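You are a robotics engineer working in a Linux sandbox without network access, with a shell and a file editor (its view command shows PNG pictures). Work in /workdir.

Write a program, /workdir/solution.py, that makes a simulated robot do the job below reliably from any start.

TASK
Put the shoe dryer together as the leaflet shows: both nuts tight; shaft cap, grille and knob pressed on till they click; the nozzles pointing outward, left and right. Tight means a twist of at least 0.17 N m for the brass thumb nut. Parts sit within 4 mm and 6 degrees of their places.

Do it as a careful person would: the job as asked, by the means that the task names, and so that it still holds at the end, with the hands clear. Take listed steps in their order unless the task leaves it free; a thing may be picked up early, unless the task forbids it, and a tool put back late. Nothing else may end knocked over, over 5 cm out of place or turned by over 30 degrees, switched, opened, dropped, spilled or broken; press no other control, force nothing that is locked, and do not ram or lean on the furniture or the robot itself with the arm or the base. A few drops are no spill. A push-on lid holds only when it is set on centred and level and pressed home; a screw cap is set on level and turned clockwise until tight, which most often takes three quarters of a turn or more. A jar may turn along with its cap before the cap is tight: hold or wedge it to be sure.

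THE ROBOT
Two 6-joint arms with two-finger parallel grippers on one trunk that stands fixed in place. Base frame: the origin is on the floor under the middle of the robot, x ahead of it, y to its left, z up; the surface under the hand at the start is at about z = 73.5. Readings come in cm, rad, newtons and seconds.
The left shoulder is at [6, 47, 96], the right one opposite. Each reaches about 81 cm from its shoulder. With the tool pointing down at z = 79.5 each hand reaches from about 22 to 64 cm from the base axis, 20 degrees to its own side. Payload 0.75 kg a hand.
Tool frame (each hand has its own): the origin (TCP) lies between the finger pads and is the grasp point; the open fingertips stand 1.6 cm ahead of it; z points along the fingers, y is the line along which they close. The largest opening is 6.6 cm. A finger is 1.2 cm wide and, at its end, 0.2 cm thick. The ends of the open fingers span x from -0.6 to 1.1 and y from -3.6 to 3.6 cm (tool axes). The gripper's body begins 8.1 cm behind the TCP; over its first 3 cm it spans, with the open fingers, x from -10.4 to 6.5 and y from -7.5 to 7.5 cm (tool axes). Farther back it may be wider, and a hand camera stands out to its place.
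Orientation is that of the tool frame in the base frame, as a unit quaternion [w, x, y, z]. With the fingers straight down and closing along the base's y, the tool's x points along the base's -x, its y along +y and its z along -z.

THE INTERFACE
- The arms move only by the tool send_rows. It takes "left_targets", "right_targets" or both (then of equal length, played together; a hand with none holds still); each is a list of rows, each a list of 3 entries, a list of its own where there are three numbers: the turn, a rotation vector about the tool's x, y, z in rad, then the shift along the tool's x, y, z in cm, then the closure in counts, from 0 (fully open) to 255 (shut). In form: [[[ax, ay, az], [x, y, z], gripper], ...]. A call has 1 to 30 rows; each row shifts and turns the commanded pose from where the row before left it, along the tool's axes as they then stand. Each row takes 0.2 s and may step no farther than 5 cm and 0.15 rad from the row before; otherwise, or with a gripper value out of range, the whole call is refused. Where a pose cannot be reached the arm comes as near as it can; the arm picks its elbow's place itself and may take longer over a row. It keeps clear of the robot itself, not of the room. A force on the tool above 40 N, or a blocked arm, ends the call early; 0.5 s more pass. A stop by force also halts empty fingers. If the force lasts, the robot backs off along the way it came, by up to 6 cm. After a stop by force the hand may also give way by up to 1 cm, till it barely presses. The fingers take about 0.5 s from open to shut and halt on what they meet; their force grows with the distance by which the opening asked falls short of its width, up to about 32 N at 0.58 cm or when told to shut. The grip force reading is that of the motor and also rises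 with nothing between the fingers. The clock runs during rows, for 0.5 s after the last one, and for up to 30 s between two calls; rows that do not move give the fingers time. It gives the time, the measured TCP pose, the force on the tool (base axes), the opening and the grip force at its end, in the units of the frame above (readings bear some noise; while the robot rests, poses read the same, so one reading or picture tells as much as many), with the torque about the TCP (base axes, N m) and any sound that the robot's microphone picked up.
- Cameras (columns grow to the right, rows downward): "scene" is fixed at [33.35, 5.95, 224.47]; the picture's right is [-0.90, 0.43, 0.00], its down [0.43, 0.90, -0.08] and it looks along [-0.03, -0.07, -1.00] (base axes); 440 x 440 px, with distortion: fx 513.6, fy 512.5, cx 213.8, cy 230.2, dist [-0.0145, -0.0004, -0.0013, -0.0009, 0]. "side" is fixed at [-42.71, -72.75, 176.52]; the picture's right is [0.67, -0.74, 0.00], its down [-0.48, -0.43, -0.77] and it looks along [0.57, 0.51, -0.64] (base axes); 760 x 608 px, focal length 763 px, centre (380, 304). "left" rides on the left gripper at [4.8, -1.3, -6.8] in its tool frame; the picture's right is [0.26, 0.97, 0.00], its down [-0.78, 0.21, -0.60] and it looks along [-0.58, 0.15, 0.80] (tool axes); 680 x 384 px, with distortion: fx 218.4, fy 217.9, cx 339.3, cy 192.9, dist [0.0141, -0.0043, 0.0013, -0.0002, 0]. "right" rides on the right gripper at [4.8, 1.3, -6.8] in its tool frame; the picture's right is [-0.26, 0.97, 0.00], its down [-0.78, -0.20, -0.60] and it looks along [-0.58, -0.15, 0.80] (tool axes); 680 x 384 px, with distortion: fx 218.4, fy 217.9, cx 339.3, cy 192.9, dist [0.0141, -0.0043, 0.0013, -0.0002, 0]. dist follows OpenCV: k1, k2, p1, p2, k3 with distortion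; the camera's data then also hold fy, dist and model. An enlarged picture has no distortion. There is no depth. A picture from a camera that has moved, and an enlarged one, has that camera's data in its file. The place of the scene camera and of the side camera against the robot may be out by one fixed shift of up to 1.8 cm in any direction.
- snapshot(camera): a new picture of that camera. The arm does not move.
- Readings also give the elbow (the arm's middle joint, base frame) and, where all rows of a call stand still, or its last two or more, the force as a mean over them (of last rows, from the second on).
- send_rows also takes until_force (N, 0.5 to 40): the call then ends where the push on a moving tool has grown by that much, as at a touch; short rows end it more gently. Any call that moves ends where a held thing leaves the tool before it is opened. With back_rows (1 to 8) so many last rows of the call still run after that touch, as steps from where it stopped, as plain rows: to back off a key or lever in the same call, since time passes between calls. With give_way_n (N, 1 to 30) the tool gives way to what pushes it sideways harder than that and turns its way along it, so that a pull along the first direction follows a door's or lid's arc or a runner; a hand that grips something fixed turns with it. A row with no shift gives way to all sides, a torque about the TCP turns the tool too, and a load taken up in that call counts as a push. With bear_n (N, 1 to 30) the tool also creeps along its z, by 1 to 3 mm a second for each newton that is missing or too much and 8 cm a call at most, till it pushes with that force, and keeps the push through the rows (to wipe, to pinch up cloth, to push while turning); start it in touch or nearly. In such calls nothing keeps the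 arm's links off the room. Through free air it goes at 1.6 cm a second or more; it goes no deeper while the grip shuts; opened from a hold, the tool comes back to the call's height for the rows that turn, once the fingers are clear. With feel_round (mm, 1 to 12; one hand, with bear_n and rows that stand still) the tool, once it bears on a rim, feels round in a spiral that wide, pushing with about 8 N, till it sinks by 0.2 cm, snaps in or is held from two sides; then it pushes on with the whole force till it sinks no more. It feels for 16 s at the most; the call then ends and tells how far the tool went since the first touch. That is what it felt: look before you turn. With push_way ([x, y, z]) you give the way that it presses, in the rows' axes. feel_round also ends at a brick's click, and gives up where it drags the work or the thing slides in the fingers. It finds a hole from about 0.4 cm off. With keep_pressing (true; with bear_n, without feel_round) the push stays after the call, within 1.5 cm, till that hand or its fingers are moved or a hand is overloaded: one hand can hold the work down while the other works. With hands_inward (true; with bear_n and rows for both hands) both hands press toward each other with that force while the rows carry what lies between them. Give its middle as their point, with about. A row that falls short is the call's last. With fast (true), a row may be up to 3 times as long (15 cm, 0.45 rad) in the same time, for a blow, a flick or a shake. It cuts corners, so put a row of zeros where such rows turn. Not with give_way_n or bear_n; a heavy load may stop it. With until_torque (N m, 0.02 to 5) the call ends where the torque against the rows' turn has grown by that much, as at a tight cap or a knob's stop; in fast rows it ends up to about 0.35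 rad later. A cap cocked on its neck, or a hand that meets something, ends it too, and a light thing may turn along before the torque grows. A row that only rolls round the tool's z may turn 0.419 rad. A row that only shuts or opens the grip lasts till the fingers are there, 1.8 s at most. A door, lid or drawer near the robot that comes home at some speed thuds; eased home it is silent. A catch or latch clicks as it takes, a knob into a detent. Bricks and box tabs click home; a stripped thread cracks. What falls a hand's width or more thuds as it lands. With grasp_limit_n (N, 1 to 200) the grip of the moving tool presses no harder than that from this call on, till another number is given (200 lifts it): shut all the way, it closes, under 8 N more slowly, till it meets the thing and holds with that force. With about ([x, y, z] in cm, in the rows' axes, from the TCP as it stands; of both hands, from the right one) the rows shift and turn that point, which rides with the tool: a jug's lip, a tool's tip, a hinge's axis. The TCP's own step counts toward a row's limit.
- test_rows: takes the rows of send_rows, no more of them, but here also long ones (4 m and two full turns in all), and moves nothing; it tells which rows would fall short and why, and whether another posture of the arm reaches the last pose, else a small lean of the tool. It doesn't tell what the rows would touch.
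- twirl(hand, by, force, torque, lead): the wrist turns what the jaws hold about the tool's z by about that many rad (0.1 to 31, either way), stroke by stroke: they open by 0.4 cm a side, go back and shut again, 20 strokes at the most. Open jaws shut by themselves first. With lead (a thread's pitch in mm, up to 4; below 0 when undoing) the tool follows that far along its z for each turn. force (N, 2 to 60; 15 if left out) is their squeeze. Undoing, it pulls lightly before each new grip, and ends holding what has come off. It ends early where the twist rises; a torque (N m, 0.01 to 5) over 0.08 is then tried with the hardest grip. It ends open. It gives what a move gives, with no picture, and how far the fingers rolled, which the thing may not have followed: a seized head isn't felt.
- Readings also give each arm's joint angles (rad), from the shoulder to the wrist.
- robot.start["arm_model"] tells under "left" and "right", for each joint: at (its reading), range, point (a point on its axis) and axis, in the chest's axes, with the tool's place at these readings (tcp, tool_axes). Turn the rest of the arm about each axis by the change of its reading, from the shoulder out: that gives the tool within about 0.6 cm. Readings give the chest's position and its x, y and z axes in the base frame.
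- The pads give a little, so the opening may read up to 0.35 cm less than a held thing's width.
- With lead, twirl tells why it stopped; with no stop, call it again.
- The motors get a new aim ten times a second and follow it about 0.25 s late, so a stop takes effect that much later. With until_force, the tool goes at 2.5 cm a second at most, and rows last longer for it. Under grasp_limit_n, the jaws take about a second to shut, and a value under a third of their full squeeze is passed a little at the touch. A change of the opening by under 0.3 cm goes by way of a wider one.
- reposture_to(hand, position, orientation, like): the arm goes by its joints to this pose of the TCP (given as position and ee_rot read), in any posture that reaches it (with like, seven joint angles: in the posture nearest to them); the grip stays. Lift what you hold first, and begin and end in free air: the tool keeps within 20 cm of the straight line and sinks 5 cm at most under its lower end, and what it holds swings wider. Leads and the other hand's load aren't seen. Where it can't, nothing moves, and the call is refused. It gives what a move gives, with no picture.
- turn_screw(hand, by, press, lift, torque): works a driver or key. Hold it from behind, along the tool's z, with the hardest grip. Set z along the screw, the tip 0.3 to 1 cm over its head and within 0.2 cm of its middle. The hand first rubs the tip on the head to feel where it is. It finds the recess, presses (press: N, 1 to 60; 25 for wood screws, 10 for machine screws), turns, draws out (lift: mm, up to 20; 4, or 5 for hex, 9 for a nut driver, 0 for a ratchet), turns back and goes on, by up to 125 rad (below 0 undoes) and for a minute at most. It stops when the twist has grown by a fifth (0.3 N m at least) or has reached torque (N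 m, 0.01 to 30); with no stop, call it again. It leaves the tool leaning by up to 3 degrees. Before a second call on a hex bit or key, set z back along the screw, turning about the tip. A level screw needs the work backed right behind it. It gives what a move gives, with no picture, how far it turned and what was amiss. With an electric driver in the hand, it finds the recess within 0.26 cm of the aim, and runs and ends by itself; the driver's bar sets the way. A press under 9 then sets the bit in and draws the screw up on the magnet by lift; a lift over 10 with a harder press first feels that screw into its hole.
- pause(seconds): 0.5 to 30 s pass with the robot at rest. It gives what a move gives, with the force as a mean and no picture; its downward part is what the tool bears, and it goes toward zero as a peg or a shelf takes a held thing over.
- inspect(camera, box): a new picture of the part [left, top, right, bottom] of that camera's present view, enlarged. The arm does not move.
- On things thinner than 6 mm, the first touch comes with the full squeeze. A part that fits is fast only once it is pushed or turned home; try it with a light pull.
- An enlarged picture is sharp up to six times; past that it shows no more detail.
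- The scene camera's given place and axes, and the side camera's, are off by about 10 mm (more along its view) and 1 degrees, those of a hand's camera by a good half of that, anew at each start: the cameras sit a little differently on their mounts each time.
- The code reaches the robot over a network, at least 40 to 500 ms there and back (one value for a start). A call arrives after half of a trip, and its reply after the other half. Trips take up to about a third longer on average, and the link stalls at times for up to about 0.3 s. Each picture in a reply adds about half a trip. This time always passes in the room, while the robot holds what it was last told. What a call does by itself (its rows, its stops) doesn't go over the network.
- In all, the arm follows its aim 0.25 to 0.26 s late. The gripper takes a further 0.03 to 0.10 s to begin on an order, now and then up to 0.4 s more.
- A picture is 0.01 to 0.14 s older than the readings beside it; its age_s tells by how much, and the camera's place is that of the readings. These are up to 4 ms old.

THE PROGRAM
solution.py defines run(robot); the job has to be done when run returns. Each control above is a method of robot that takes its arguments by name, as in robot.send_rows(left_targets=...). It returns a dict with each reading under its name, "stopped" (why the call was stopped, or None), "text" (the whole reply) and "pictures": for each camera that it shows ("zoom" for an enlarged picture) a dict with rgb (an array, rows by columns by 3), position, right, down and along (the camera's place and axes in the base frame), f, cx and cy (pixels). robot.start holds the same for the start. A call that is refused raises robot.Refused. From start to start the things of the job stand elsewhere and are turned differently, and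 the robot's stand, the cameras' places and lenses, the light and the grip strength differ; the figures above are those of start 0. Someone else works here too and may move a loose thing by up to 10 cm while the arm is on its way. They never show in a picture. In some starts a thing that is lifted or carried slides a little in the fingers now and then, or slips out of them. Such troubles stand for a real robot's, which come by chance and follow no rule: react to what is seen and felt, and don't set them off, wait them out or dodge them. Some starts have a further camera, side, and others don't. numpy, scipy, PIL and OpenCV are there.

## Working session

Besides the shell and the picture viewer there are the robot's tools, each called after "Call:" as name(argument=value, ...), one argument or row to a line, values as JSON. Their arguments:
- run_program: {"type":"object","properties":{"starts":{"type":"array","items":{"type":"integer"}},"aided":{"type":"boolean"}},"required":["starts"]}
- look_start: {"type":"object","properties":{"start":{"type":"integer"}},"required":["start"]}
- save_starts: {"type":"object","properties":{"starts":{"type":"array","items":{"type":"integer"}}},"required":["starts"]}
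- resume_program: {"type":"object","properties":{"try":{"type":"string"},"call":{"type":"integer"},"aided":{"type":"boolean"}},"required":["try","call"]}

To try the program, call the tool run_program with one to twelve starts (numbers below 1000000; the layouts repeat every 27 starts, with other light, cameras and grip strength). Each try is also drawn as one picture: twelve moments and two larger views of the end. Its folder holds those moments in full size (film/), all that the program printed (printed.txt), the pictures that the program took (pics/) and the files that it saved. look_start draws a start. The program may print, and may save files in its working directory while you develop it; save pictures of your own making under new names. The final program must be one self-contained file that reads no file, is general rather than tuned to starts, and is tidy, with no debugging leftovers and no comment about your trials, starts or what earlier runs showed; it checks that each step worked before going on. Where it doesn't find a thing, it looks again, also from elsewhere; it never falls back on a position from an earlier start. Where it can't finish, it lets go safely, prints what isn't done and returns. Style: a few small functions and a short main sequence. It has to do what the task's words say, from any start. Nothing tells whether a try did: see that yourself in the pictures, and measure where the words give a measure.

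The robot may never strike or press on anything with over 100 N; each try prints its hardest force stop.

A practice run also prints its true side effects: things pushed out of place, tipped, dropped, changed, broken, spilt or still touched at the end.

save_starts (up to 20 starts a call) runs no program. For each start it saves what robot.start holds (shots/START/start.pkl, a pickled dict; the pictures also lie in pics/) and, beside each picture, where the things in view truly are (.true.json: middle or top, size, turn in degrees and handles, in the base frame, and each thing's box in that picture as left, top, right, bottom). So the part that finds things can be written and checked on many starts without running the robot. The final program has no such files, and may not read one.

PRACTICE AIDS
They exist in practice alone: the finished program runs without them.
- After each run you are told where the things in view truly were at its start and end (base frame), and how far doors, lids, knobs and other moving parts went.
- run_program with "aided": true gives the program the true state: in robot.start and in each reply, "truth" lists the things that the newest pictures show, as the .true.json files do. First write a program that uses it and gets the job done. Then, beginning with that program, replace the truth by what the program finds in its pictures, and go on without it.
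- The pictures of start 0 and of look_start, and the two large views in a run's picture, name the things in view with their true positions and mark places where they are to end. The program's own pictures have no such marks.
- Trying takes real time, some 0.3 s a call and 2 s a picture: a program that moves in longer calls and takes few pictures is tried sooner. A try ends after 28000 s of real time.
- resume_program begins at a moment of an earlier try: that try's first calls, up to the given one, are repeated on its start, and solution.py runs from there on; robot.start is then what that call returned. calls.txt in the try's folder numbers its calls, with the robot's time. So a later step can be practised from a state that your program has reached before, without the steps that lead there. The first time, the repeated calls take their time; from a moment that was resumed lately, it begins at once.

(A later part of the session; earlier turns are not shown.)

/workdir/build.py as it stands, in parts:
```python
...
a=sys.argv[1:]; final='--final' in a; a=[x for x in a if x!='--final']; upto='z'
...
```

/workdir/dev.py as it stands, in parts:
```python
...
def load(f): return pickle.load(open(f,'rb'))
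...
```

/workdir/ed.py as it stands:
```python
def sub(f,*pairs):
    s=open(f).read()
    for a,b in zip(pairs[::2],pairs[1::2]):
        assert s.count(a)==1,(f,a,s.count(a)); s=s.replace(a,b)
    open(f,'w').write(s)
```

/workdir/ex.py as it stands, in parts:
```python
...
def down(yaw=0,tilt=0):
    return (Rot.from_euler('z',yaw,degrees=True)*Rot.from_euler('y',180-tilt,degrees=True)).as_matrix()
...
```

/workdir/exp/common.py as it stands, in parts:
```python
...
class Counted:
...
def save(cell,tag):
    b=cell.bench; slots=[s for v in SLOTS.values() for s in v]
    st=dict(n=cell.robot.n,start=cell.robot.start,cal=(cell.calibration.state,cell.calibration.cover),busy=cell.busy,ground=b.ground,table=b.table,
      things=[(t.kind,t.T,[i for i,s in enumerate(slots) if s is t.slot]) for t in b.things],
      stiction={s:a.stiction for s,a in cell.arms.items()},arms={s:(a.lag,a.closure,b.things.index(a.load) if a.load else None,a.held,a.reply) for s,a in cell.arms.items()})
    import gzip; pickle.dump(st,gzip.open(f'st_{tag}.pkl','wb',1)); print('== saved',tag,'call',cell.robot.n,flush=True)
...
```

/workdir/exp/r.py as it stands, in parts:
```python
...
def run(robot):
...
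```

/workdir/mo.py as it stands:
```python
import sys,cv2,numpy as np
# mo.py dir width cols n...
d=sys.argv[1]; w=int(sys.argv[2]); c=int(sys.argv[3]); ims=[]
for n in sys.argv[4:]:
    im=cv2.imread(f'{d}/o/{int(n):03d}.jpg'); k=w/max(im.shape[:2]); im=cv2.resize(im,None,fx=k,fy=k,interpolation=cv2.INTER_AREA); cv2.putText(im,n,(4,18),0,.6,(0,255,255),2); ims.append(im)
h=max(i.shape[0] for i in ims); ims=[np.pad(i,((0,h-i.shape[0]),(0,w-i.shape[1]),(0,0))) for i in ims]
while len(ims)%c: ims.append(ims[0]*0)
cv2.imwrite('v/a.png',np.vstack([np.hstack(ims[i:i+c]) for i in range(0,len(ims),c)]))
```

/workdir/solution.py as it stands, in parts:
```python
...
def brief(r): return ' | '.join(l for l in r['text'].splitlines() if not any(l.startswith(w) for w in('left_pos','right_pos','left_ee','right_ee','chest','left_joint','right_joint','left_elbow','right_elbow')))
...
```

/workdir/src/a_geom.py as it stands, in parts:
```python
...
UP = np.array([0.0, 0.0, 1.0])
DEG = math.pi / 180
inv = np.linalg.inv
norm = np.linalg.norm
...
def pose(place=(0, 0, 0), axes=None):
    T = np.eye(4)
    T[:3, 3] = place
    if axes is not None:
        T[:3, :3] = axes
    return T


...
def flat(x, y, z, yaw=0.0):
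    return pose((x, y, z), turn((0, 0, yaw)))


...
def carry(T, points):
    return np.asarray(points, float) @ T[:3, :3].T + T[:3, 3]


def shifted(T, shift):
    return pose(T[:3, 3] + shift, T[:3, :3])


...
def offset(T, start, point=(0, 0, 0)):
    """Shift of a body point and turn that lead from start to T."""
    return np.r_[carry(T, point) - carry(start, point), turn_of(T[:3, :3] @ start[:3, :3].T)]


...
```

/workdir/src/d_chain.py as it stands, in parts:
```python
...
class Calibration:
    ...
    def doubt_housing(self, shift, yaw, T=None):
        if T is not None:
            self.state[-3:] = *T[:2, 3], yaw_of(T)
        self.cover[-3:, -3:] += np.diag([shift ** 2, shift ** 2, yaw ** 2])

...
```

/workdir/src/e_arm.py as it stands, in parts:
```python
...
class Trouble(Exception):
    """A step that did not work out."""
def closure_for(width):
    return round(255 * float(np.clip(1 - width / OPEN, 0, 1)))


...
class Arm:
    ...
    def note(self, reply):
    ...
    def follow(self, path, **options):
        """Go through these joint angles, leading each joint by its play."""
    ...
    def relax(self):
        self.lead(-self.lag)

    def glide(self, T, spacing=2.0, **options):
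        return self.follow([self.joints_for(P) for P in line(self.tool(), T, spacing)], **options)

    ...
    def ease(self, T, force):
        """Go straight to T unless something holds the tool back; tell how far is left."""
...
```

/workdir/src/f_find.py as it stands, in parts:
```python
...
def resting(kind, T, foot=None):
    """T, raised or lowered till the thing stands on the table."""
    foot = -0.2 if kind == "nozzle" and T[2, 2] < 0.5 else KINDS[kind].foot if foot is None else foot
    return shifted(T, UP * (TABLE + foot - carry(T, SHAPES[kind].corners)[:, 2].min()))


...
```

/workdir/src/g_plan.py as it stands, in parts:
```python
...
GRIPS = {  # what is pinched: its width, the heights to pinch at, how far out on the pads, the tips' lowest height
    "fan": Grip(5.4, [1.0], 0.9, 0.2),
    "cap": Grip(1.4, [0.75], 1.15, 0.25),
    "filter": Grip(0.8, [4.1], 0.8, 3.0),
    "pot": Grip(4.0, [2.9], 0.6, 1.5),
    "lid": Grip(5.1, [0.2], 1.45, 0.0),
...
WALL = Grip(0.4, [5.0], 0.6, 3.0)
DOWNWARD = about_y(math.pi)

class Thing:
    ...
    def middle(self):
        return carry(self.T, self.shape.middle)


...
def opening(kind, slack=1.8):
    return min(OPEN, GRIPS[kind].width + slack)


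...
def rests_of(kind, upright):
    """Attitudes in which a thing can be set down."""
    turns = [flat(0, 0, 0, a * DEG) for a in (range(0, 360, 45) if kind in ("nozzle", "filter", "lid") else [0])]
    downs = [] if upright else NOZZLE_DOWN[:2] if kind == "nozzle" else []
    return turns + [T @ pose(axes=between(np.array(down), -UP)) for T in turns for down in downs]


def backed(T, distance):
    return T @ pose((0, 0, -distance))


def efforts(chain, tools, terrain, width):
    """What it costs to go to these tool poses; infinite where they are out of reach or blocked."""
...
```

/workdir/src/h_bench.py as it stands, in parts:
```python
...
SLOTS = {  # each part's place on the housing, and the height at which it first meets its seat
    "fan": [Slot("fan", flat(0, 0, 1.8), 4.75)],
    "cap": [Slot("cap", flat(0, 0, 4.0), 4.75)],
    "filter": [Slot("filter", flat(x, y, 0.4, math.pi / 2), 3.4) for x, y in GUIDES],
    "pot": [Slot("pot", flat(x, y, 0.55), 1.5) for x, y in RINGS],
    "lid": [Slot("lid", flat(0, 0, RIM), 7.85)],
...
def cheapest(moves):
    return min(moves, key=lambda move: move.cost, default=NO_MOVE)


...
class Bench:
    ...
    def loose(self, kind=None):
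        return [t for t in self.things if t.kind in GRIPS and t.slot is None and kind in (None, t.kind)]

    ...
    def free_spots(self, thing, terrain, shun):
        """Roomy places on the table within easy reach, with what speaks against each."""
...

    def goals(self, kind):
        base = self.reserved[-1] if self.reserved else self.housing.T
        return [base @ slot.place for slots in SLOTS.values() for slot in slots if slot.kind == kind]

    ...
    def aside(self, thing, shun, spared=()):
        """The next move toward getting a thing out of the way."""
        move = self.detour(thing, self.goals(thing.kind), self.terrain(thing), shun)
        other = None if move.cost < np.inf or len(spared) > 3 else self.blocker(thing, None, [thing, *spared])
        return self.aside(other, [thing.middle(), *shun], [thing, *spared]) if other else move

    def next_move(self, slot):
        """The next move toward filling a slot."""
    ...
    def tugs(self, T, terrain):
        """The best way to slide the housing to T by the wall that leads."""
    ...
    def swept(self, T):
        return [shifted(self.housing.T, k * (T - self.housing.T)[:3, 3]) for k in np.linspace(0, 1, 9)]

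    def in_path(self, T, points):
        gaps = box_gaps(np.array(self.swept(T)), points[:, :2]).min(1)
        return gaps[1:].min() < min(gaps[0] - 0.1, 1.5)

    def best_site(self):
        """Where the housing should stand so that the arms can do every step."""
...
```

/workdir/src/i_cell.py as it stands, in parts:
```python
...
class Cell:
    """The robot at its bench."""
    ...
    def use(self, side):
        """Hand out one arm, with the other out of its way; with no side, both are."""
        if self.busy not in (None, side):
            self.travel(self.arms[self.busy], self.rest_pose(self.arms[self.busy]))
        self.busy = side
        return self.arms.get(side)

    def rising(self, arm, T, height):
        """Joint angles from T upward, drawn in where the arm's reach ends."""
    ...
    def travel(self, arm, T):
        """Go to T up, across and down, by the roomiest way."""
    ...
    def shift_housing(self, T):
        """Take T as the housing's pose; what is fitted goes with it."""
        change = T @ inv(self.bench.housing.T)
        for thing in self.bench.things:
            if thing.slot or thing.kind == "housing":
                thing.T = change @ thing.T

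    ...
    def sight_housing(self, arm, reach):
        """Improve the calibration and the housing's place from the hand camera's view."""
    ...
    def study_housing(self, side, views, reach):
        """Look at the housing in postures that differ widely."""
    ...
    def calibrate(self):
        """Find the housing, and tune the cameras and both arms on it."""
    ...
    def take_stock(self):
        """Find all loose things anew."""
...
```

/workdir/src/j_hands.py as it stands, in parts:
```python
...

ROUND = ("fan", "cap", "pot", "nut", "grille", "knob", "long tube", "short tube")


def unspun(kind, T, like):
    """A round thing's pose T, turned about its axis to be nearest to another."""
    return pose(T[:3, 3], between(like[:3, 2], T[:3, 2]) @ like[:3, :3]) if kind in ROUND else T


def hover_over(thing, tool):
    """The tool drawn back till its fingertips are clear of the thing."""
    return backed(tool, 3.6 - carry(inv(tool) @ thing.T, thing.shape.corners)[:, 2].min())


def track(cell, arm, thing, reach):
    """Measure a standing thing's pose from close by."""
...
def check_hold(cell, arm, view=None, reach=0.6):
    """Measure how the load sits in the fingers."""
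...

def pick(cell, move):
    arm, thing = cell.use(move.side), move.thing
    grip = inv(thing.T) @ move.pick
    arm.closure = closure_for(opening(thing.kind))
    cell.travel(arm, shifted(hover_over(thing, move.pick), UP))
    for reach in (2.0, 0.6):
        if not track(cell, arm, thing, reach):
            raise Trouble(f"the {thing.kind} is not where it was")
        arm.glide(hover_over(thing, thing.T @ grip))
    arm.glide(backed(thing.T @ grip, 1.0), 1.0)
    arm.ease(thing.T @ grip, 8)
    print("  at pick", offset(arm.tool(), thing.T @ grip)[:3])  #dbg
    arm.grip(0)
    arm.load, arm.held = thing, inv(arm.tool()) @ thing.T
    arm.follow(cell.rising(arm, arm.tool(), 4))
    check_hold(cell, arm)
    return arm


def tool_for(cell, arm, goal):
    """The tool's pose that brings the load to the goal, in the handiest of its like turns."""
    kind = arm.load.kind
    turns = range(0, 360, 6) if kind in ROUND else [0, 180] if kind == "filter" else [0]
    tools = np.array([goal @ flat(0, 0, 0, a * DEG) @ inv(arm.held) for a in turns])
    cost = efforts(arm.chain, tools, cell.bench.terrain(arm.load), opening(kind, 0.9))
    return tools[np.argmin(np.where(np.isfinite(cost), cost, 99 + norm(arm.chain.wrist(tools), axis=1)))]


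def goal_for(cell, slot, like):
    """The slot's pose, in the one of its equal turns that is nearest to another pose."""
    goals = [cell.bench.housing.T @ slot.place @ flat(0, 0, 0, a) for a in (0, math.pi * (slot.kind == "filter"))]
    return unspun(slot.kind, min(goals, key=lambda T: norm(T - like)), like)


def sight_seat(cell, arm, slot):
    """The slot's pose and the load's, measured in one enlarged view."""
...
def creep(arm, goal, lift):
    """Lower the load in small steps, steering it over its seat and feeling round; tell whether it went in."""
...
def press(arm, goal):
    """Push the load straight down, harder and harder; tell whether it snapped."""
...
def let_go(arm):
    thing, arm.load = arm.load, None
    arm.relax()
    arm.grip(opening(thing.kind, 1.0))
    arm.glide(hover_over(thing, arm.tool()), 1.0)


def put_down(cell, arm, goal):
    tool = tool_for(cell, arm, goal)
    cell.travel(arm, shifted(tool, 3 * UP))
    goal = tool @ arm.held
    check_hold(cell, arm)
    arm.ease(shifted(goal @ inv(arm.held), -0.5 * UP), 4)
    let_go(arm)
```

```bash
cd /workdir; ls -l --time-style=full-iso runs/019_start19 runs/019_start19/o | cut -c30- | head -40; ls -l --time-style=full-iso solution.py runs/018_start19 | cut -c30-; diff <(cut -d' ' -f1,2,4 runs/018_start19/calls.txt) <(cut -d' ' -f1,2,4 runs/019_start19/calls.txt) | head -20
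```

```text
357 1970-01-01 00:00:00.000000000 +0000 calls.txt
096 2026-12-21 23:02:54.490278754 +0000 film
315 1970-01-01 00:00:00.000000000 +0000 film.png
810 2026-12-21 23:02:38.104400643 +0000 log.txt
096 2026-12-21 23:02:38.098278067 +0000 o
096 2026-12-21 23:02:37.787843645 +0000 pics
  0 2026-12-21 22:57:02.167952360 +0000 printed.txt
765 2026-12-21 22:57:01.010263938 +0000 solution.py
288 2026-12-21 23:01:05.370274180 +0000 st_hover_nut.pkl
349 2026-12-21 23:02:09.118276852 +0000 st_in_nut.pkl



7 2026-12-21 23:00:57.213158966 +0000 000.jpg
0 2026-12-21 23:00:58.871480221 +0000 001.jpg
2 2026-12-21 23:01:03.106274085 +0000 002.jpg
3 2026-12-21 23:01:07.092019160 +0000 003.jpg
6 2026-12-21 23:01:08.443543100 +0000 004.jpg
7 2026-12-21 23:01:08.672464510 +0000 005.jpg
9 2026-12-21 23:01:10.957488647 +0000 006.jpg
3 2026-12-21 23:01:11.151934281 +0000 007.jpg
2 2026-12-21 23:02:03.680592779 +0000 008.jpg
6 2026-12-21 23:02:03.879809069 +0000 009.jpg
2 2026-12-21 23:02:07.296881711 +0000 010.jpg
3 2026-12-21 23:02:07.507604535 +0000 011.jpg
3 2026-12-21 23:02:28.170587292 +0000 012.jpg
7 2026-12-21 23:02:30.484685918 +0000 013.jpg
9 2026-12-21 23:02:32.890578238 +0000 014.jpg
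2 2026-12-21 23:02:35.437841399 +0000 015.jpg
7 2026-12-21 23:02:38.104400643 +0000 016.jpg
5 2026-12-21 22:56:27.354767712 +0000 solution.py



885 1970-01-01 00:00:00.000000000 +0000 calls.txt
709 1970-01-01 00:00:00.000000000 +0000 film.png
710 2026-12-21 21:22:16.066914899 +0000 log.txt
096 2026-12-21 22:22:00.142175886 +0000 o
  0 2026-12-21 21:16:20.119071627 +0000 printed.txt
450 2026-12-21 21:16:19.649020603 +0000 solution.py
395 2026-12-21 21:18:58.778914899 +0000 st_cap0.pkl
242 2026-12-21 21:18:03.094914899 +0000 st_fan0.pkl
344 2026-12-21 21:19:41.762914899 +0000 st_filter0.pkl
277 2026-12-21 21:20:19.630914899 +0000 st_filter1.pkl
415 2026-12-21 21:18:24.222914899 +0000 st_hover_cap.pkl
172 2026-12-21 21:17:46.018914899 +0000 st_hover_fan.pkl
358 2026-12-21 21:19:59.114914899 +0000 st_hover_filter.pkl
310 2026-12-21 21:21:50.218914899 +0000 st_hover_lid.pkl
342 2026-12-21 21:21:15.030914899 +0000 st_hover_pot.pkl
667 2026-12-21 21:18:36.182914899 +0000 st_in_cap.pkl
176 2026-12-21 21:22:16.066914899 +0000 st_lid0.pkl
284 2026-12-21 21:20:53.262914899 +0000 st_pot0.pkl
282 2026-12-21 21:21:37.378914899 +0000 st_pot1.pkl
997 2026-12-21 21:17:21.886914899 +0000 st_survey.pkl
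6,19c6,19
< 6 17.0 send_rows
< 7 17.8 send_rows
< 8 17.9 inspect
< 9 18.6 inspect
< 10 18.9 inspect
< 11 19.1 inspect
< 12 19.3 inspect
< 13 19.4 inspect
< 14 19.6 inspect
< 15 19.8 inspect
< 16 20.0 inspect
< 17 20.1 inspect
< 18 20.3 inspect
< 19 30.4 send_rows
---
> 6 16.9 send_rows
> 7 17.9 send_rows
> 8 18.1 inspect
> 9 18.7 inspect
```

```bash
cd /workdir
cat t20.py build.py; cat src/j_hands.py | sed -n 1,75p >/dev/null; python - <<'E'
import cv2,numpy as np,subprocess
subprocess.run('rm -f v/a.png; python mo.py runs/019_start19 700 2 0 1 2 4',shell=True)
E
```

```text
from dev import *
def lean(T): return math.acos(-T[2,2])/DEG
def sim(s):
    B=bench_of(s); t0=time.process_time(); H=B.housing.T; site=B.best_site(); txt=f'{s}: H({H[0,3]:.0f},{H[1,3]:.0f})->({site[0,3]:.0f},{site[1,3]:.0f}) h={B.handiness(site):.0f} [{time.process_time()-t0:.0f}s]'; n=0
    if site is not H:
        B.reserved=B.swept(site)
        for k in range(10):
            way=[t for t in B.loose() if B.in_path(site,carry(t.T,t.shape.corners))]
            if not way: break
            m=cheapest(B.aside(t,[]) for t in way)
            if m.thing is None or m.cost==np.inf: txt+=' CANNOT CLEAR '+str([t.kind for t in way]); break
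            m.thing.T=m.goal; txt+=f' ~{m.thing.kind}'; n+=1
        m=B.tugs(site,B.terrain()); txt+=f' tug {m.side[0]}{m.cost:.0f} |'; B.housing.T=site; B.reserved=[]
    for name,slots in SLOTS.items():
        for slot in sorted(slots,key=lambda sl:-norm((B.housing.T@sl.place)[:2,3]-(6,-47))//8*100+sl.place[2,3]):
            if not B.loose(slot.kind): txt+=' none:'+slot.kind; continue
            for k in range(6):
                m=B.next_move(slot)
                if m.cost==np.inf: txt+=f' FAIL:{slot.kind}'; t=B.loose(slot.kind)[0]; t.slot=slot; t.T=B.housing.T@slot.place; break
                m.thing.T=m.goal
                if m.final: m.thing.slot=slot; txt+=f' {m.side[0]}{lean(m.pick):.0f}'+(f'(c{m.cost:.0f})' if m.cost>12 else ''); break
                txt+=f' ~{m.thing.kind}'; n+=1
            else: txt+=' LOOP:'+slot.kind
    print(txt,f'extra={n} {time.process_time()-t0:.0f}s',flush=True)
for s in sys.argv[1:]: sim(int(s))
"""build.py [--final] [--upto LETTER] [extra files]: concatenate src/*.py (+extras) into solution.py"""
import sys,glob,re
a=sys.argv[1:]; final='--final' in a; a=[x for x in a if x!='--final']; upto='z'
if '--upto' in a: i=a.index('--upto'); upto=a[i+1]; del a[i:i+2]
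t=''.join(open(f).read() for f in [f for f in sorted(glob.glob('/workdir/src/*.py')) if f.split('/')[-1][0]<=upto]+a)
if final: t=''.join(l for l in t.splitlines(True) if not l.rstrip().endswith('#dbg')); t=re.sub(r'\n{4,}','\n\n\n',t).rstrip()+'\n'
compile(t,'solution.py','exec'); open('/workdir/solution.py','w').write(t); print(len(t.splitlines()),'lines')
```

View /workdir/v/a.png

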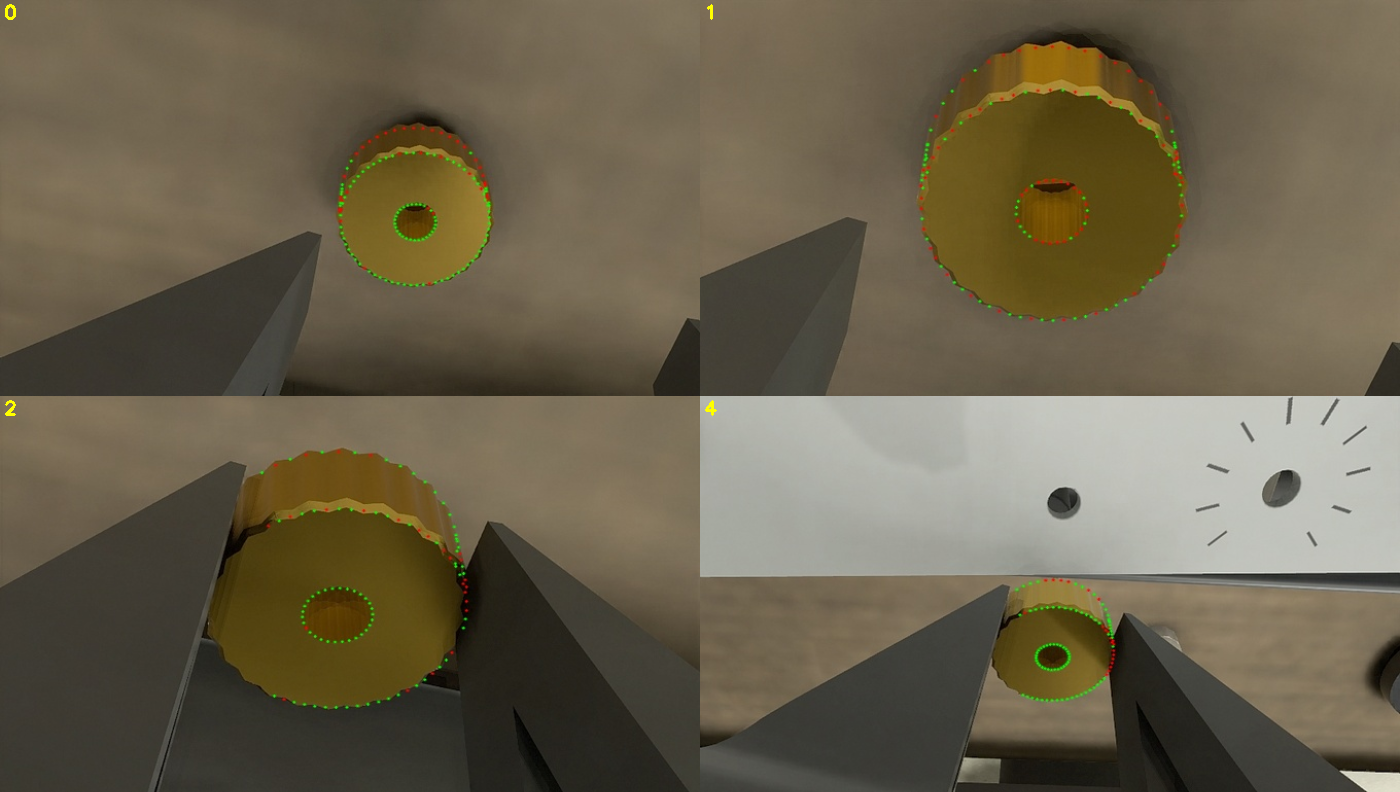

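```bash
cd /workdir; python - <<'E'
from ed import sub
s=open('src/j_hands.py').read()
a=s.index('def pick(cell, move):'); b=s.index('def tool_for')
s=s[:a]+'''def pick(cell, move):
    arm, thing = cell.use(move.side), move.thing
    grip = inv(thing.T) @ move.pick
    arm.closure = closure_for(opening(thing.kind))
    cell.travel(arm, shifted(hover_over(thing, move.pick), UP))
    for look, reach in enumerate((2.0, 1.0, 0.6, 0.6)):
        before = thing.middle()
        if not track(cell, arm, thing, reach):
            raise Trouble(f"the {thing.kind} is not where it was")
        arm.glide(hover_over(thing, thing.T @ grip))
        if look and norm(thing.middle() - before) < 0.3:
            break
    arm.glide(backed(thing.T @ grip, 1.0), 1.0, until_force=12)
    if arm.ease(thing.T @ grip, 8) > 0.7:
        arm.glide(hover_over(thing, arm.tool()), 1.0)
        raise Trouble(f"the fingers do not get round the {thing.kind}")
    print("  at pick", offset(arm.tool(), thing.T @ grip)[:3])  #dbg
    arm.grip(0)
    arm.load, arm.held = thing, inv(arm.tool()) @ thing.T
    arm.follow(cell.rising(arm, arm.tool(), 4))
    check_hold(cell, arm)
    return arm


'''+s[b:]
a=s.index('def put_down')
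s=s[:a]+'''def put_down(cell, arm, goal):
    thing, tool = arm.load, tool_for(cell, arm, goal)
    goal = tool @ arm.held
    cell.travel(arm, shifted(tool, 3 * UP))
    check_hold(cell, arm)
    arm.glide(shifted(goal, UP) @ inv(arm.held), 1.0)
    arm.ease(shifted(goal, -UP) @ inv(arm.held), 4)
    let_go(arm)
    if not track(cell, arm, thing, 1.0):
        raise Trouble(f"the {thing.kind} did not stay where it was put")


def insert(cell, arm, slot):
    """Bring the load to its slot and lower it in; tell the slot's pose."""
    goal, lift = cell.bench.housing.T @ slot.place, slot.rim - slot.place[2, 3]
    cell.travel(arm, shifted(tool_for(cell, arm, goal), UP * (lift + 3)))
    cell.sight_housing(arm, 1.0)
    for _ in range(3):
        arm.glide(shifted(sight_seat(cell, arm, slot), UP * (lift + 0.7)) @ inv(arm.held), 0.7)
        goal = sight_seat(cell, arm, slot)
        entered = creep(arm, goal, lift)
        cell.calibration.doubt_housing(0.1, 0.2 * DEG)
        if slot.kind == "nut":
            return goal
        if entered:
            arm.ease(shifted(goal, -0.5 * UP) @ inv(arm.held), 6)
            return sight_seat(cell, arm, slot)
        arm.glide(shifted(arm.tool(), 3 * UP), 0.7)
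    raise Trouble(f"the {slot.kind} does not go in")


def tighten(cell, arm, goal):
    thing = arm.load
    arm.relax()
    sight_seat(cell, arm, [s for s in SLOTS["nut"] if norm((cell.bench.housing.T @ s.place - goal)[:3, 3]) < 2][0])  #dbg
    for k in range(8):
        arm.load = None
        arm.note(cell.robot.twirl(hand=arm.side, by=6.3 if k < 2 else 25, lead=1.0, torque=0.25))
        print(brief(arm.reply), "\\n   tool", offset(arm.tool() @ arm.held, goal) * np.r_[1, 1, 1, [1 / DEG] * 3], arm.q[5])  #dbg
        thing.T = unspun("nut", shifted(goal, UP * ((arm.tool() @ arm.held)[2, 3] - goal[2, 3])), thing.T)
        track(cell, arm, thing, 0.5)
        print("   nut", offset(thing.T, goal)[:3])  #dbg
        if arm.reply["stopped"] and k > 1:
            break
    arm.load, arm.lag, arm.held = thing, np.zeros(6), inv(arm.tool()) @ thing.T


def mount(cell, arm, slot):
    """Fit the load into its slot, let go and see that it sits."""
    thing, goal = arm.load, insert(cell, arm, slot)
    if slot.kind == "nut":
        tighten(cell, arm, goal)
    elif slot.kind in ("cap", "grille", "knob"):
        print("   snapped", press(arm, goal))
        sight_seat(cell, arm, slot)  #dbg
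    let_go(arm)
    seen = track(cell, arm, thing, 0.5)
    print("  FINAL", thing.kind, seen, offset(thing.T, goal) * np.r_[1, 1, 1, [1 / DEG] * 3])  #dbg
    thing.slot, thing.T = slot, goal_for(cell, slot, thing.T)


def tug(cell, site):
    """Slide the housing to the site by one of its walls."""
    housing, move = cell.bench.housing, cell.bench.tugs(site, cell.bench.terrain())
    if move.cost == np.inf:
        raise Trouble("no hand gets at the housing's wall")
    arm, grip = cell.use(move.side), inv(housing.T) @ move.pick
    arm.closure = closure_for(2.2)
    cell.travel(arm, backed(move.pick, 5))
    cell.sight_housing(arm, 1.0)
    arm.glide(backed(housing.T @ grip, 3))
    if arm.ease(housing.T @ grip, 8) < 0.7:
        arm.grip(0)
        grip = inv(housing.T) @ arm.tool()
        arm.glide(site @ grip, 1.0)
        print("  tugged", offset(arm.tool(), site @ grip) * np.r_[1, 1, 1, [1 / DEG] * 3], arm.force, arm.reply["stopped"])  #dbg
        arm.relax()
        T = arm.tool() @ inv(grip)
        cell.calibration.doubt_housing(1.5, 6 * DEG, T)
        cell.shift_housing(cell.calibration.housing())
        arm.grip(2.2)
    arm.glide(backed(arm.tool(), 5))
    cell.study_housing(move.side, 1, 5)
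'''
open('src/j_hands.py','w').write(s)
E
cat > src/k_job.py <<'E'


# ---------------------------------------------------------------- the job

def carry_out(cell, move, slot=None):
    if move.cost == np.inf:
        raise Trouble("there is no way to get at the part")
    print("MOVE", move.thing.kind, move.side, move.final, round(move.cost, 1), move.pick[:3, 3], move.pick[:3, 2], move.goal[:3, 3])  #dbg
    if move.final and slot.kind == "lid":
        arm = cell.use(move.side)
        cell.travel(arm, shifted(move.goal @ inv(move.thing.T) @ move.pick, 5 * UP))
        cell.sight_housing(arm, 1.0)
    arm = pick(cell, move)
    if move.final:
        mount(cell, arm, slot)
    else:
        put_down(cell, arm, move.goal)


def free_hands(cell):
    """Set down whatever is held, and open the hands."""
    for arm in cell.arms.values():
        if arm.load and arm.width > GRIPS[arm.load.kind].width - 0.6:
            put_down(cell, arm, cell.bench.parking(arm.load, arm.chain, arm.held))
        arm.load = None


def persist(cell, step, done, tries=4):
    """Repeat a step till it is done; after trouble, look at the whole bench again."""
    for _ in range(14):
        if done():
            return
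        try:
            step()
        except Trouble as trouble:
            print("Trouble:", trouble)
            tries -= 1
            if not tries:
                raise
            free_hands(cell)
            cell.take_stock()
    raise Trouble("the parts keep being in each other's way")


def bring_in_reach(cell):
    """Clear a way and slide the housing to where the arms can do every step."""
    bench = cell.bench
    site = bench.best_site()
    bench.reserved = bench.swept(site)
    print("SITE", bench.housing.T[:3, 3], site[:3, 3])  #dbg

    def step():
        way = [thing for thing in bench.loose() if bench.in_path(site, carry(thing.T, thing.shape.corners))]
        carry_out(cell, cheapest(bench.aside(thing, []) for thing in way)) if way else tug(cell, site)

    persist(cell, step, lambda: norm((bench.housing.T - site)[:2, 3]) < 1.5)
    bench.reserved = []


def fill(cell, slot):
    def step():
        if not cell.bench.loose(slot.kind):
            raise Trouble(f"no {slot.kind} is to be seen")
        carry_out(cell, cell.bench.next_move(slot), slot)

    persist(cell, step, lambda: any(thing.slot is slot for thing in cell.bench.things))


def in_order(cell, slots):
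    """Those far from the right shoulder first, and of these the low ones."""
    shoulder = cell.arms["right"].chain.shoulder
    return sorted(slots, key=lambda s: (-norm((cell.bench.housing.T @ s.place)[:2, 3] - shoulder[:2]) // 8, s.rim))
E
python - <<'E'
from ed import sub
sub('src/h_bench.py','''    def goals(self, kind):''','''    def parking(self, thing, chain, held):
        """Where a held thing can be set down."""
        terrain = self.terrain(thing)
        spots = [(against, resting(thing.kind, shifted(rest, place), 0))
                 for against, place in itertools.islice(self.free_spots(thing, terrain, ()), 16)
                 for rest in rests_of(thing.kind, False)]
        turns = np.array([flat(0, 0, 0, a * DEG) for a in (range(0, 360, 12) if thing.kind in ROUND else [0])])
        return min(spots, key=lambda s: s[0] + efforts(chain, s[1] @ turns @ inv(held), terrain, opening(thing.kind)).min())[1]

    def goals(self, kind):''')
sub('src/j_hands.py','''ROUND = ("fan", "cap", "pot", "nut", "grille", "knob", "long tube", "short tube")


''','')
sub('src/g_plan.py','DOWNWARD =','ROUND = ("fan", "cap", "pot", "nut", "grille", "knob", "long tube", "short tube")\nDOWNWARD =')
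s=open('exp/common.py').read()
s+='''def brief(r): return ' | '.join(l for l in r['text'].splitlines() if not any(l.startswith(w) for w in('left_pos','right_pos','left_ee','right_ee','chest','left_joint','right_joint','left_elbow','right_elbow','left_mean','right_mean','left_grasp','right_grasp')))
START=int(os.getcwd().split('start')[-1]) if 'start' in os.getcwd() else -1
'''
open('exp/common.py','w').write(s)
E
cat > exp/r.py <<'E'
@logged
def run(robot):
    import traceback
    cell=Cell(Counted(robot)); cell.calibrate(); cell.take_stock(); save(cell,'survey')
    bring_in_reach(cell)
    for name in ('lid','nut','grille','knob','tube','nozzle'):
        for k,slot in enumerate(in_order(cell,SLOTS[name])):
            try: fill(cell,slot)
            except Trouble:
                traceback.print_exc(file=sys.stdout,limit=-2); free_hands(cell)
                if name=='lid': return
            print('== done',name,k,'call',cell.robot.n,cell.robot.last.get('clock'))
    cell.use(None)
E
python build.py exp/common.py exp/r.py
```

```text
1945 lines
```

Call:
run_program(
  starts=[19,0,7,9],
)

```text
start 19: the program ran to its end; ended at 1079 s after 548 calls; force stops 0; side effects: none; picture: runs/020_start19/film.png
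truly, at the start (base frame, cm): dryer housing middle [39.0, 6.5, 77.5], turned -90.0 degrees; yellow fan wheel middle [22.0, 19.4, 74.6], turned 95.0 degrees; blue filter middle [23.8, 40.2, 76.5], turned 3.0 degrees; green charcoal pot middle [22.0, 50.1, 75.6], turned 126.0 degrees; blue filter middle [24.0, 35.8, 76.5], turned 3.0 degrees; green charcoal pot middle [54.5, 6.5, 75.6], turned -73.0 degrees; dryer lid middle [42.3, 38.9, 74.8], turned -71.0 degrees; long air tube middle [50.2, -23.3, 80.6], turned 29.0 degrees; orange nozzle middle [53.0, -17.9, 75.0], turned -11.0 degrees; long air tube middle [21.3, -23.0, 80.6], turned 34.0 degrees; orange nozzle middle [37.3, -18.6, 77.9], turned 176.0 degrees; short air tube middle [28.6, -30.4, 77.6], turned -152.0 degrees; orange nozzle middle [36.8, -25.6, 77.9], turned 176.0 degrees; short air tube middle [56.2, -10.5, 77.6], turned -103.0 degrees; orange nozzle middle [46.2, -39.9, 77.1], turned -20.0 degrees; red shaft cap middle [20.3, -5.8, 74.2], turned 94.0 degrees
truly, at the end (base frame, cm): dryer housing middle [39.4, 6.5, 77.5], turned -91.0 degrees; yellow fan wheel middle [22.0, 19.4, 74.6], turned 95.0 degrees; blue filter middle [23.8, 40.2, 76.5], turned 3.0 degrees; green charcoal pot middle [22.0, 50.1, 75.6], turned 126.0 degrees; blue filter middle [24.0, 35.8, 76.5], turned 3.0 degrees; green charcoal pot middle [54.5, 6.5, 75.6], turned -73.0 degrees; dryer lid middle [39.4, 6.5, 81.0], turned -91.0 degrees; long air tube middle [43.5, 16.6, 87.2], turned -15.0 degrees; orange nozzle middle [81.4, -16.9, 75.0], turned 19.0 degrees; long air tube middle [43.2, -3.7, 87.2], turned -64.0 degrees; orange nozzle middle [35.4, 18.1, 89.7], turned 97.0 degrees; short air tube middle [35.2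, -3.6, 84.2], turned -172.0 degrees; orange nozzle middle [43.5, 18.1, 95.7], turned 88.0 degrees; short air tube middle [35.5, 16.7, 84.2], turned -145.0 degrees; orange nozzle middle [43.1, -5.2, 95.7], turned -92.0 degrees; red shaft cap middle [20.3, -5.8, 74.2], turned 94.0 degrees

start 0: the program ran to its end; ended at 355 s after 139 calls; force stops 0; side effects: none; picture: runs/020_start0/film.png
truly, at the start (base frame, cm): dryer housing middle [41.8, -4.6, 77.5], turned -83.0 degrees; yellow fan wheel middle [27.2, -5.1, 74.6], turned -95.0 degrees; blue filter middle [26.5, 39.0, 76.5], turned -4.0 degrees; green charcoal pot middle [34.5, 23.5, 75.6], turned -85.0 degrees; blue filter middle [26.2, 34.6, 76.5], turned -4.0 degrees; green charcoal pot middle [26.1, 21.5, 75.6], turned 157.0 degrees; dryer lid middle [48.9, 26.8, 74.8], turned -86.0 degrees; long air tube middle [60.8, -31.9, 80.6], turned 93.0 degrees; orange nozzle middle [42.1, -23.0, 77.9], turned 180.0 degrees; long air tube middle [54.6, -23.8, 80.6], turned -57.0 degrees; orange nozzle middle [34.3, -25.0, 77.1], turned -85.0 degrees; short air tube middle [26.4, -28.9, 77.6], turned -129.0 degrees; orange nozzle middle [32.4, -44.1, 77.1], turned 130.0 degrees; short air tube middle [61.6, -14.4, 77.6], turned 8.0 degrees; orange nozzle middle [59.3, -48.9, 77.1], turned 171.0 degrees; red shaft cap middle [31.1, 18.8, 74.2], turned 100.0 degrees
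truly, at the end (base frame, cm): dryer housing middle [34.8, -3.6, 77.5], turned -83.0 degrees; yellow fan wheel middle [48.0, -53.1, 74.6], turned -71.0 degrees; blue filter middle [26.5, 39.0, 76.5], turned -4.0 degrees; green charcoal pot middle [34.5, 23.5, 75.6], turned -85.0 degrees; blue filter middle [26.2, 34.6, 76.5], turned -4.0 degrees; green charcoal pot middle [26.1, 21.5, 75.6], turned 157.0 degrees; dryer lid middle [34.9, -3.5, 81.0], turned -82.0 degrees; long air tube middle [60.8, -31.9, 80.6], turned 93.0 degrees; orange nozzle middle [42.1, -23.0, 77.9], turned 180.0 degrees; long air tube middle [54.6, -23.8, 80.6], turned -57.0 degrees; orange nozzle middle [34.3, -25.0, 77.1], turned -85.0 degrees; short air tube middle [26.4, -28.9, 77.6], turned -129.0 degrees; orange nozzle middle [32.4, -44.1, 77.1], turned 130.0 degrees; short air tube middle [61.6, -14.4, 77.6], turned 8.0 degrees; orange nozzle middle [59.3, -48.9, 77.1], turned 171.0 degrees; red shaft cap middle [31.1, 18.8, 74.2], turned 100.0 degrees

start 7: the program ran to its end; ended at 2212 s after 1194 calls; force stops 0; side effects: none; picture: runs/020_start7/film.png
truly, at the start (base frame, cm): dryer housing middle [42.5, 1.0, 77.5], turned -79.0 degrees; yellow fan wheel middle [35.4, 23.2, 74.6], turned 174.0 degrees; blue filter middle [33.7, 43.5, 76.5], turned 11.0 degrees; green charcoal pot middle [34.0, 31.6, 75.6], turned -108.0 degrees; blue filter middle [34.6, 39.2, 76.5], turned 11.0 degrees; green charcoal pot middle [27.4, 26.6, 75.6], turned -81.0 degrees; dryer lid middle [49.8, 36.3, 74.8], turned 93.0 degrees; long air tube middle [36.4, -23.9, 80.6], turned -15.0 degrees; orange nozzle middle [59.2, -16.3, 77.1], turned 59.0 degrees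; long air tube middle [27.4, -26.9, 80.6], turned -169.0 degrees; orange nozzle middle [69.9, -16.5, 77.1], turned 154.0 degrees; short air tube middle [68.6, -24.7, 77.6], turned -23.0 degrees; orange nozzle middle [44.5, -35.1, 77.9], turned -13.0 degrees; short air tube middle [58.5, 0.4, 77.6], turned 128.0 degrees; orange nozzle middle [63.6, -37.2, 77.1], turned 146.0 degrees; red shaft cap middle [49.0, -21.2, 74.2], turned 5.0 degrees
truly, at the end (base frame, cm): dryer housing middle [33.6, 3.6, 77.5], turned -72.0 degrees; yellow fan wheel middle [35.6, 23.1, 74.6], turned 174.0 degrees; blue filter middle [33.7, 43.5, 76.5], turned 11.0 degrees; green charcoal pot middle [33.9, 32.0, 75.6], turned -112.0 degrees; blue filter middle [34.6, 39.2, 76.5], turned 11.0 degrees; green charcoal pot middle [27.4, 26.6, 75.6], turned -81.0 degrees; dryer lid middle [33.5, 3.5, 81.0], turned -72.0 degrees; long air tube middle [40.5, -4.9, 87.2], turned -99.0 degrees; orange nozzle middle [34.9, 26.8, 75.0], turned -41.0 degrees; long air tube middle [27.5, -26.9, 80.6], turned -173.0 degrees; orange nozzle middle [69.9, -16.5, 77.1], turned 154.0 degrees; short air tube middle [26.6, 12.0, 84.2], turned -15.0 degrees; orange nozzle middle [44.5, -35.1, 77.9], turned -13.0 degrees; short air tube middle [32.9, -7.4, 84.2], turned 120.0 degrees; orange nozzle middle [26.2, 13.3, 89.7], turned 108.0 degrees; red shaft cap middle [49.0, -21.2, 74.2], turned 5.0 degrees

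start 9: the program ran to its end; ended at 1212 s after 674 calls; force stops 0; side effects: sd nut0 on the floor; picture: runs/020_start9/film.png
truly, at the start (base frame, cm): dryer housing middle [46.5, -4.7, 77.5], turned 92.0 degrees; yellow fan wheel middle [28.3, 0.7, 74.6], turned -73.0 degrees; blue filter middle [28.3, 37.9, 76.5], turned 11.0 degrees; green charcoal pot middle [24.1, -11.9, 75.6], turned 153.0 degrees; blue filter middle [29.1, 33.6, 76.5], turned 11.0 degrees; green charcoal pot middle [31.8, 25.7, 75.6], turned -125.0 degrees; dryer lid middle [44.8, 31.5, 74.8], turned -86.0 degrees; long air tube middle [57.4, -36.2, 80.6], turned -136.0 degrees; orange nozzle middle [37.6, -24.0, 77.1], turned -48.0 degrees; long air tube middle [50.7, -53.3, 80.6], turned 50.0 degrees; orange nozzle middle [33.8, -31.4, 77.1], turned -174.0 degrees; short air tube middle [50.2, -25.2, 77.6], turned 119.0 degrees; orange nozzle middle [43.5, -35.2, 77.9], turned -147.0 degrees; short air tube middle [27.8, -39.7, 77.6], turned -15.0 degrees; orange nozzle middle [58.1, -45.9, 75.0], turned -25.0 degrees; red shaft cap middle [26.4, 21.1, 74.2], turned -14.0 degrees
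truly, at the end (base frame, cm): dryer housing middle [36.9, 1.4, 77.5], turned 92.0 degrees; yellow fan wheel middle [27.8, -51.9, 74.6], turned 66.0 degrees; blue filter middle [28.3, 37.9, 76.5], turned 11.0 degrees; green charcoal pot middle [24.1, -11.9, 75.6], turned 153.0 degrees; blue filter middle [29.1, 33.6, 76.5], turned 11.0 degrees; green charcoal pot middle [31.8, 25.7, 75.6], turned -125.0 degrees; dryer lid middle [37.0, 1.4, 81.0], turned 92.0 degrees; long air tube middle [33.4, -9.0, 87.2], turned -43.0 degrees; orange nozzle middle [40.6, 13.1, 89.7], turned 92.0 degrees; long air tube middle [32.6, 11.4, 87.2], turned -19.0 degrees; orange nozzle middle [41.3, -10.2, 89.7], turned -89.0 degrees; short air tube middle [41.4, -8.7, 84.2], turned -148.0 degrees; orange nozzle middle [43.5, -35.2, 77.9], turned -147.0 degrees; short air tube middle [40.6, 11.7, 84.2], turned -59.0 degrees; orange nozzle middle [32.6, 12.8, 95.7], turned 90.0 degrees; red shaft cap middle [26.4, 21.1, 74.2], turned -14.0 degrees
```

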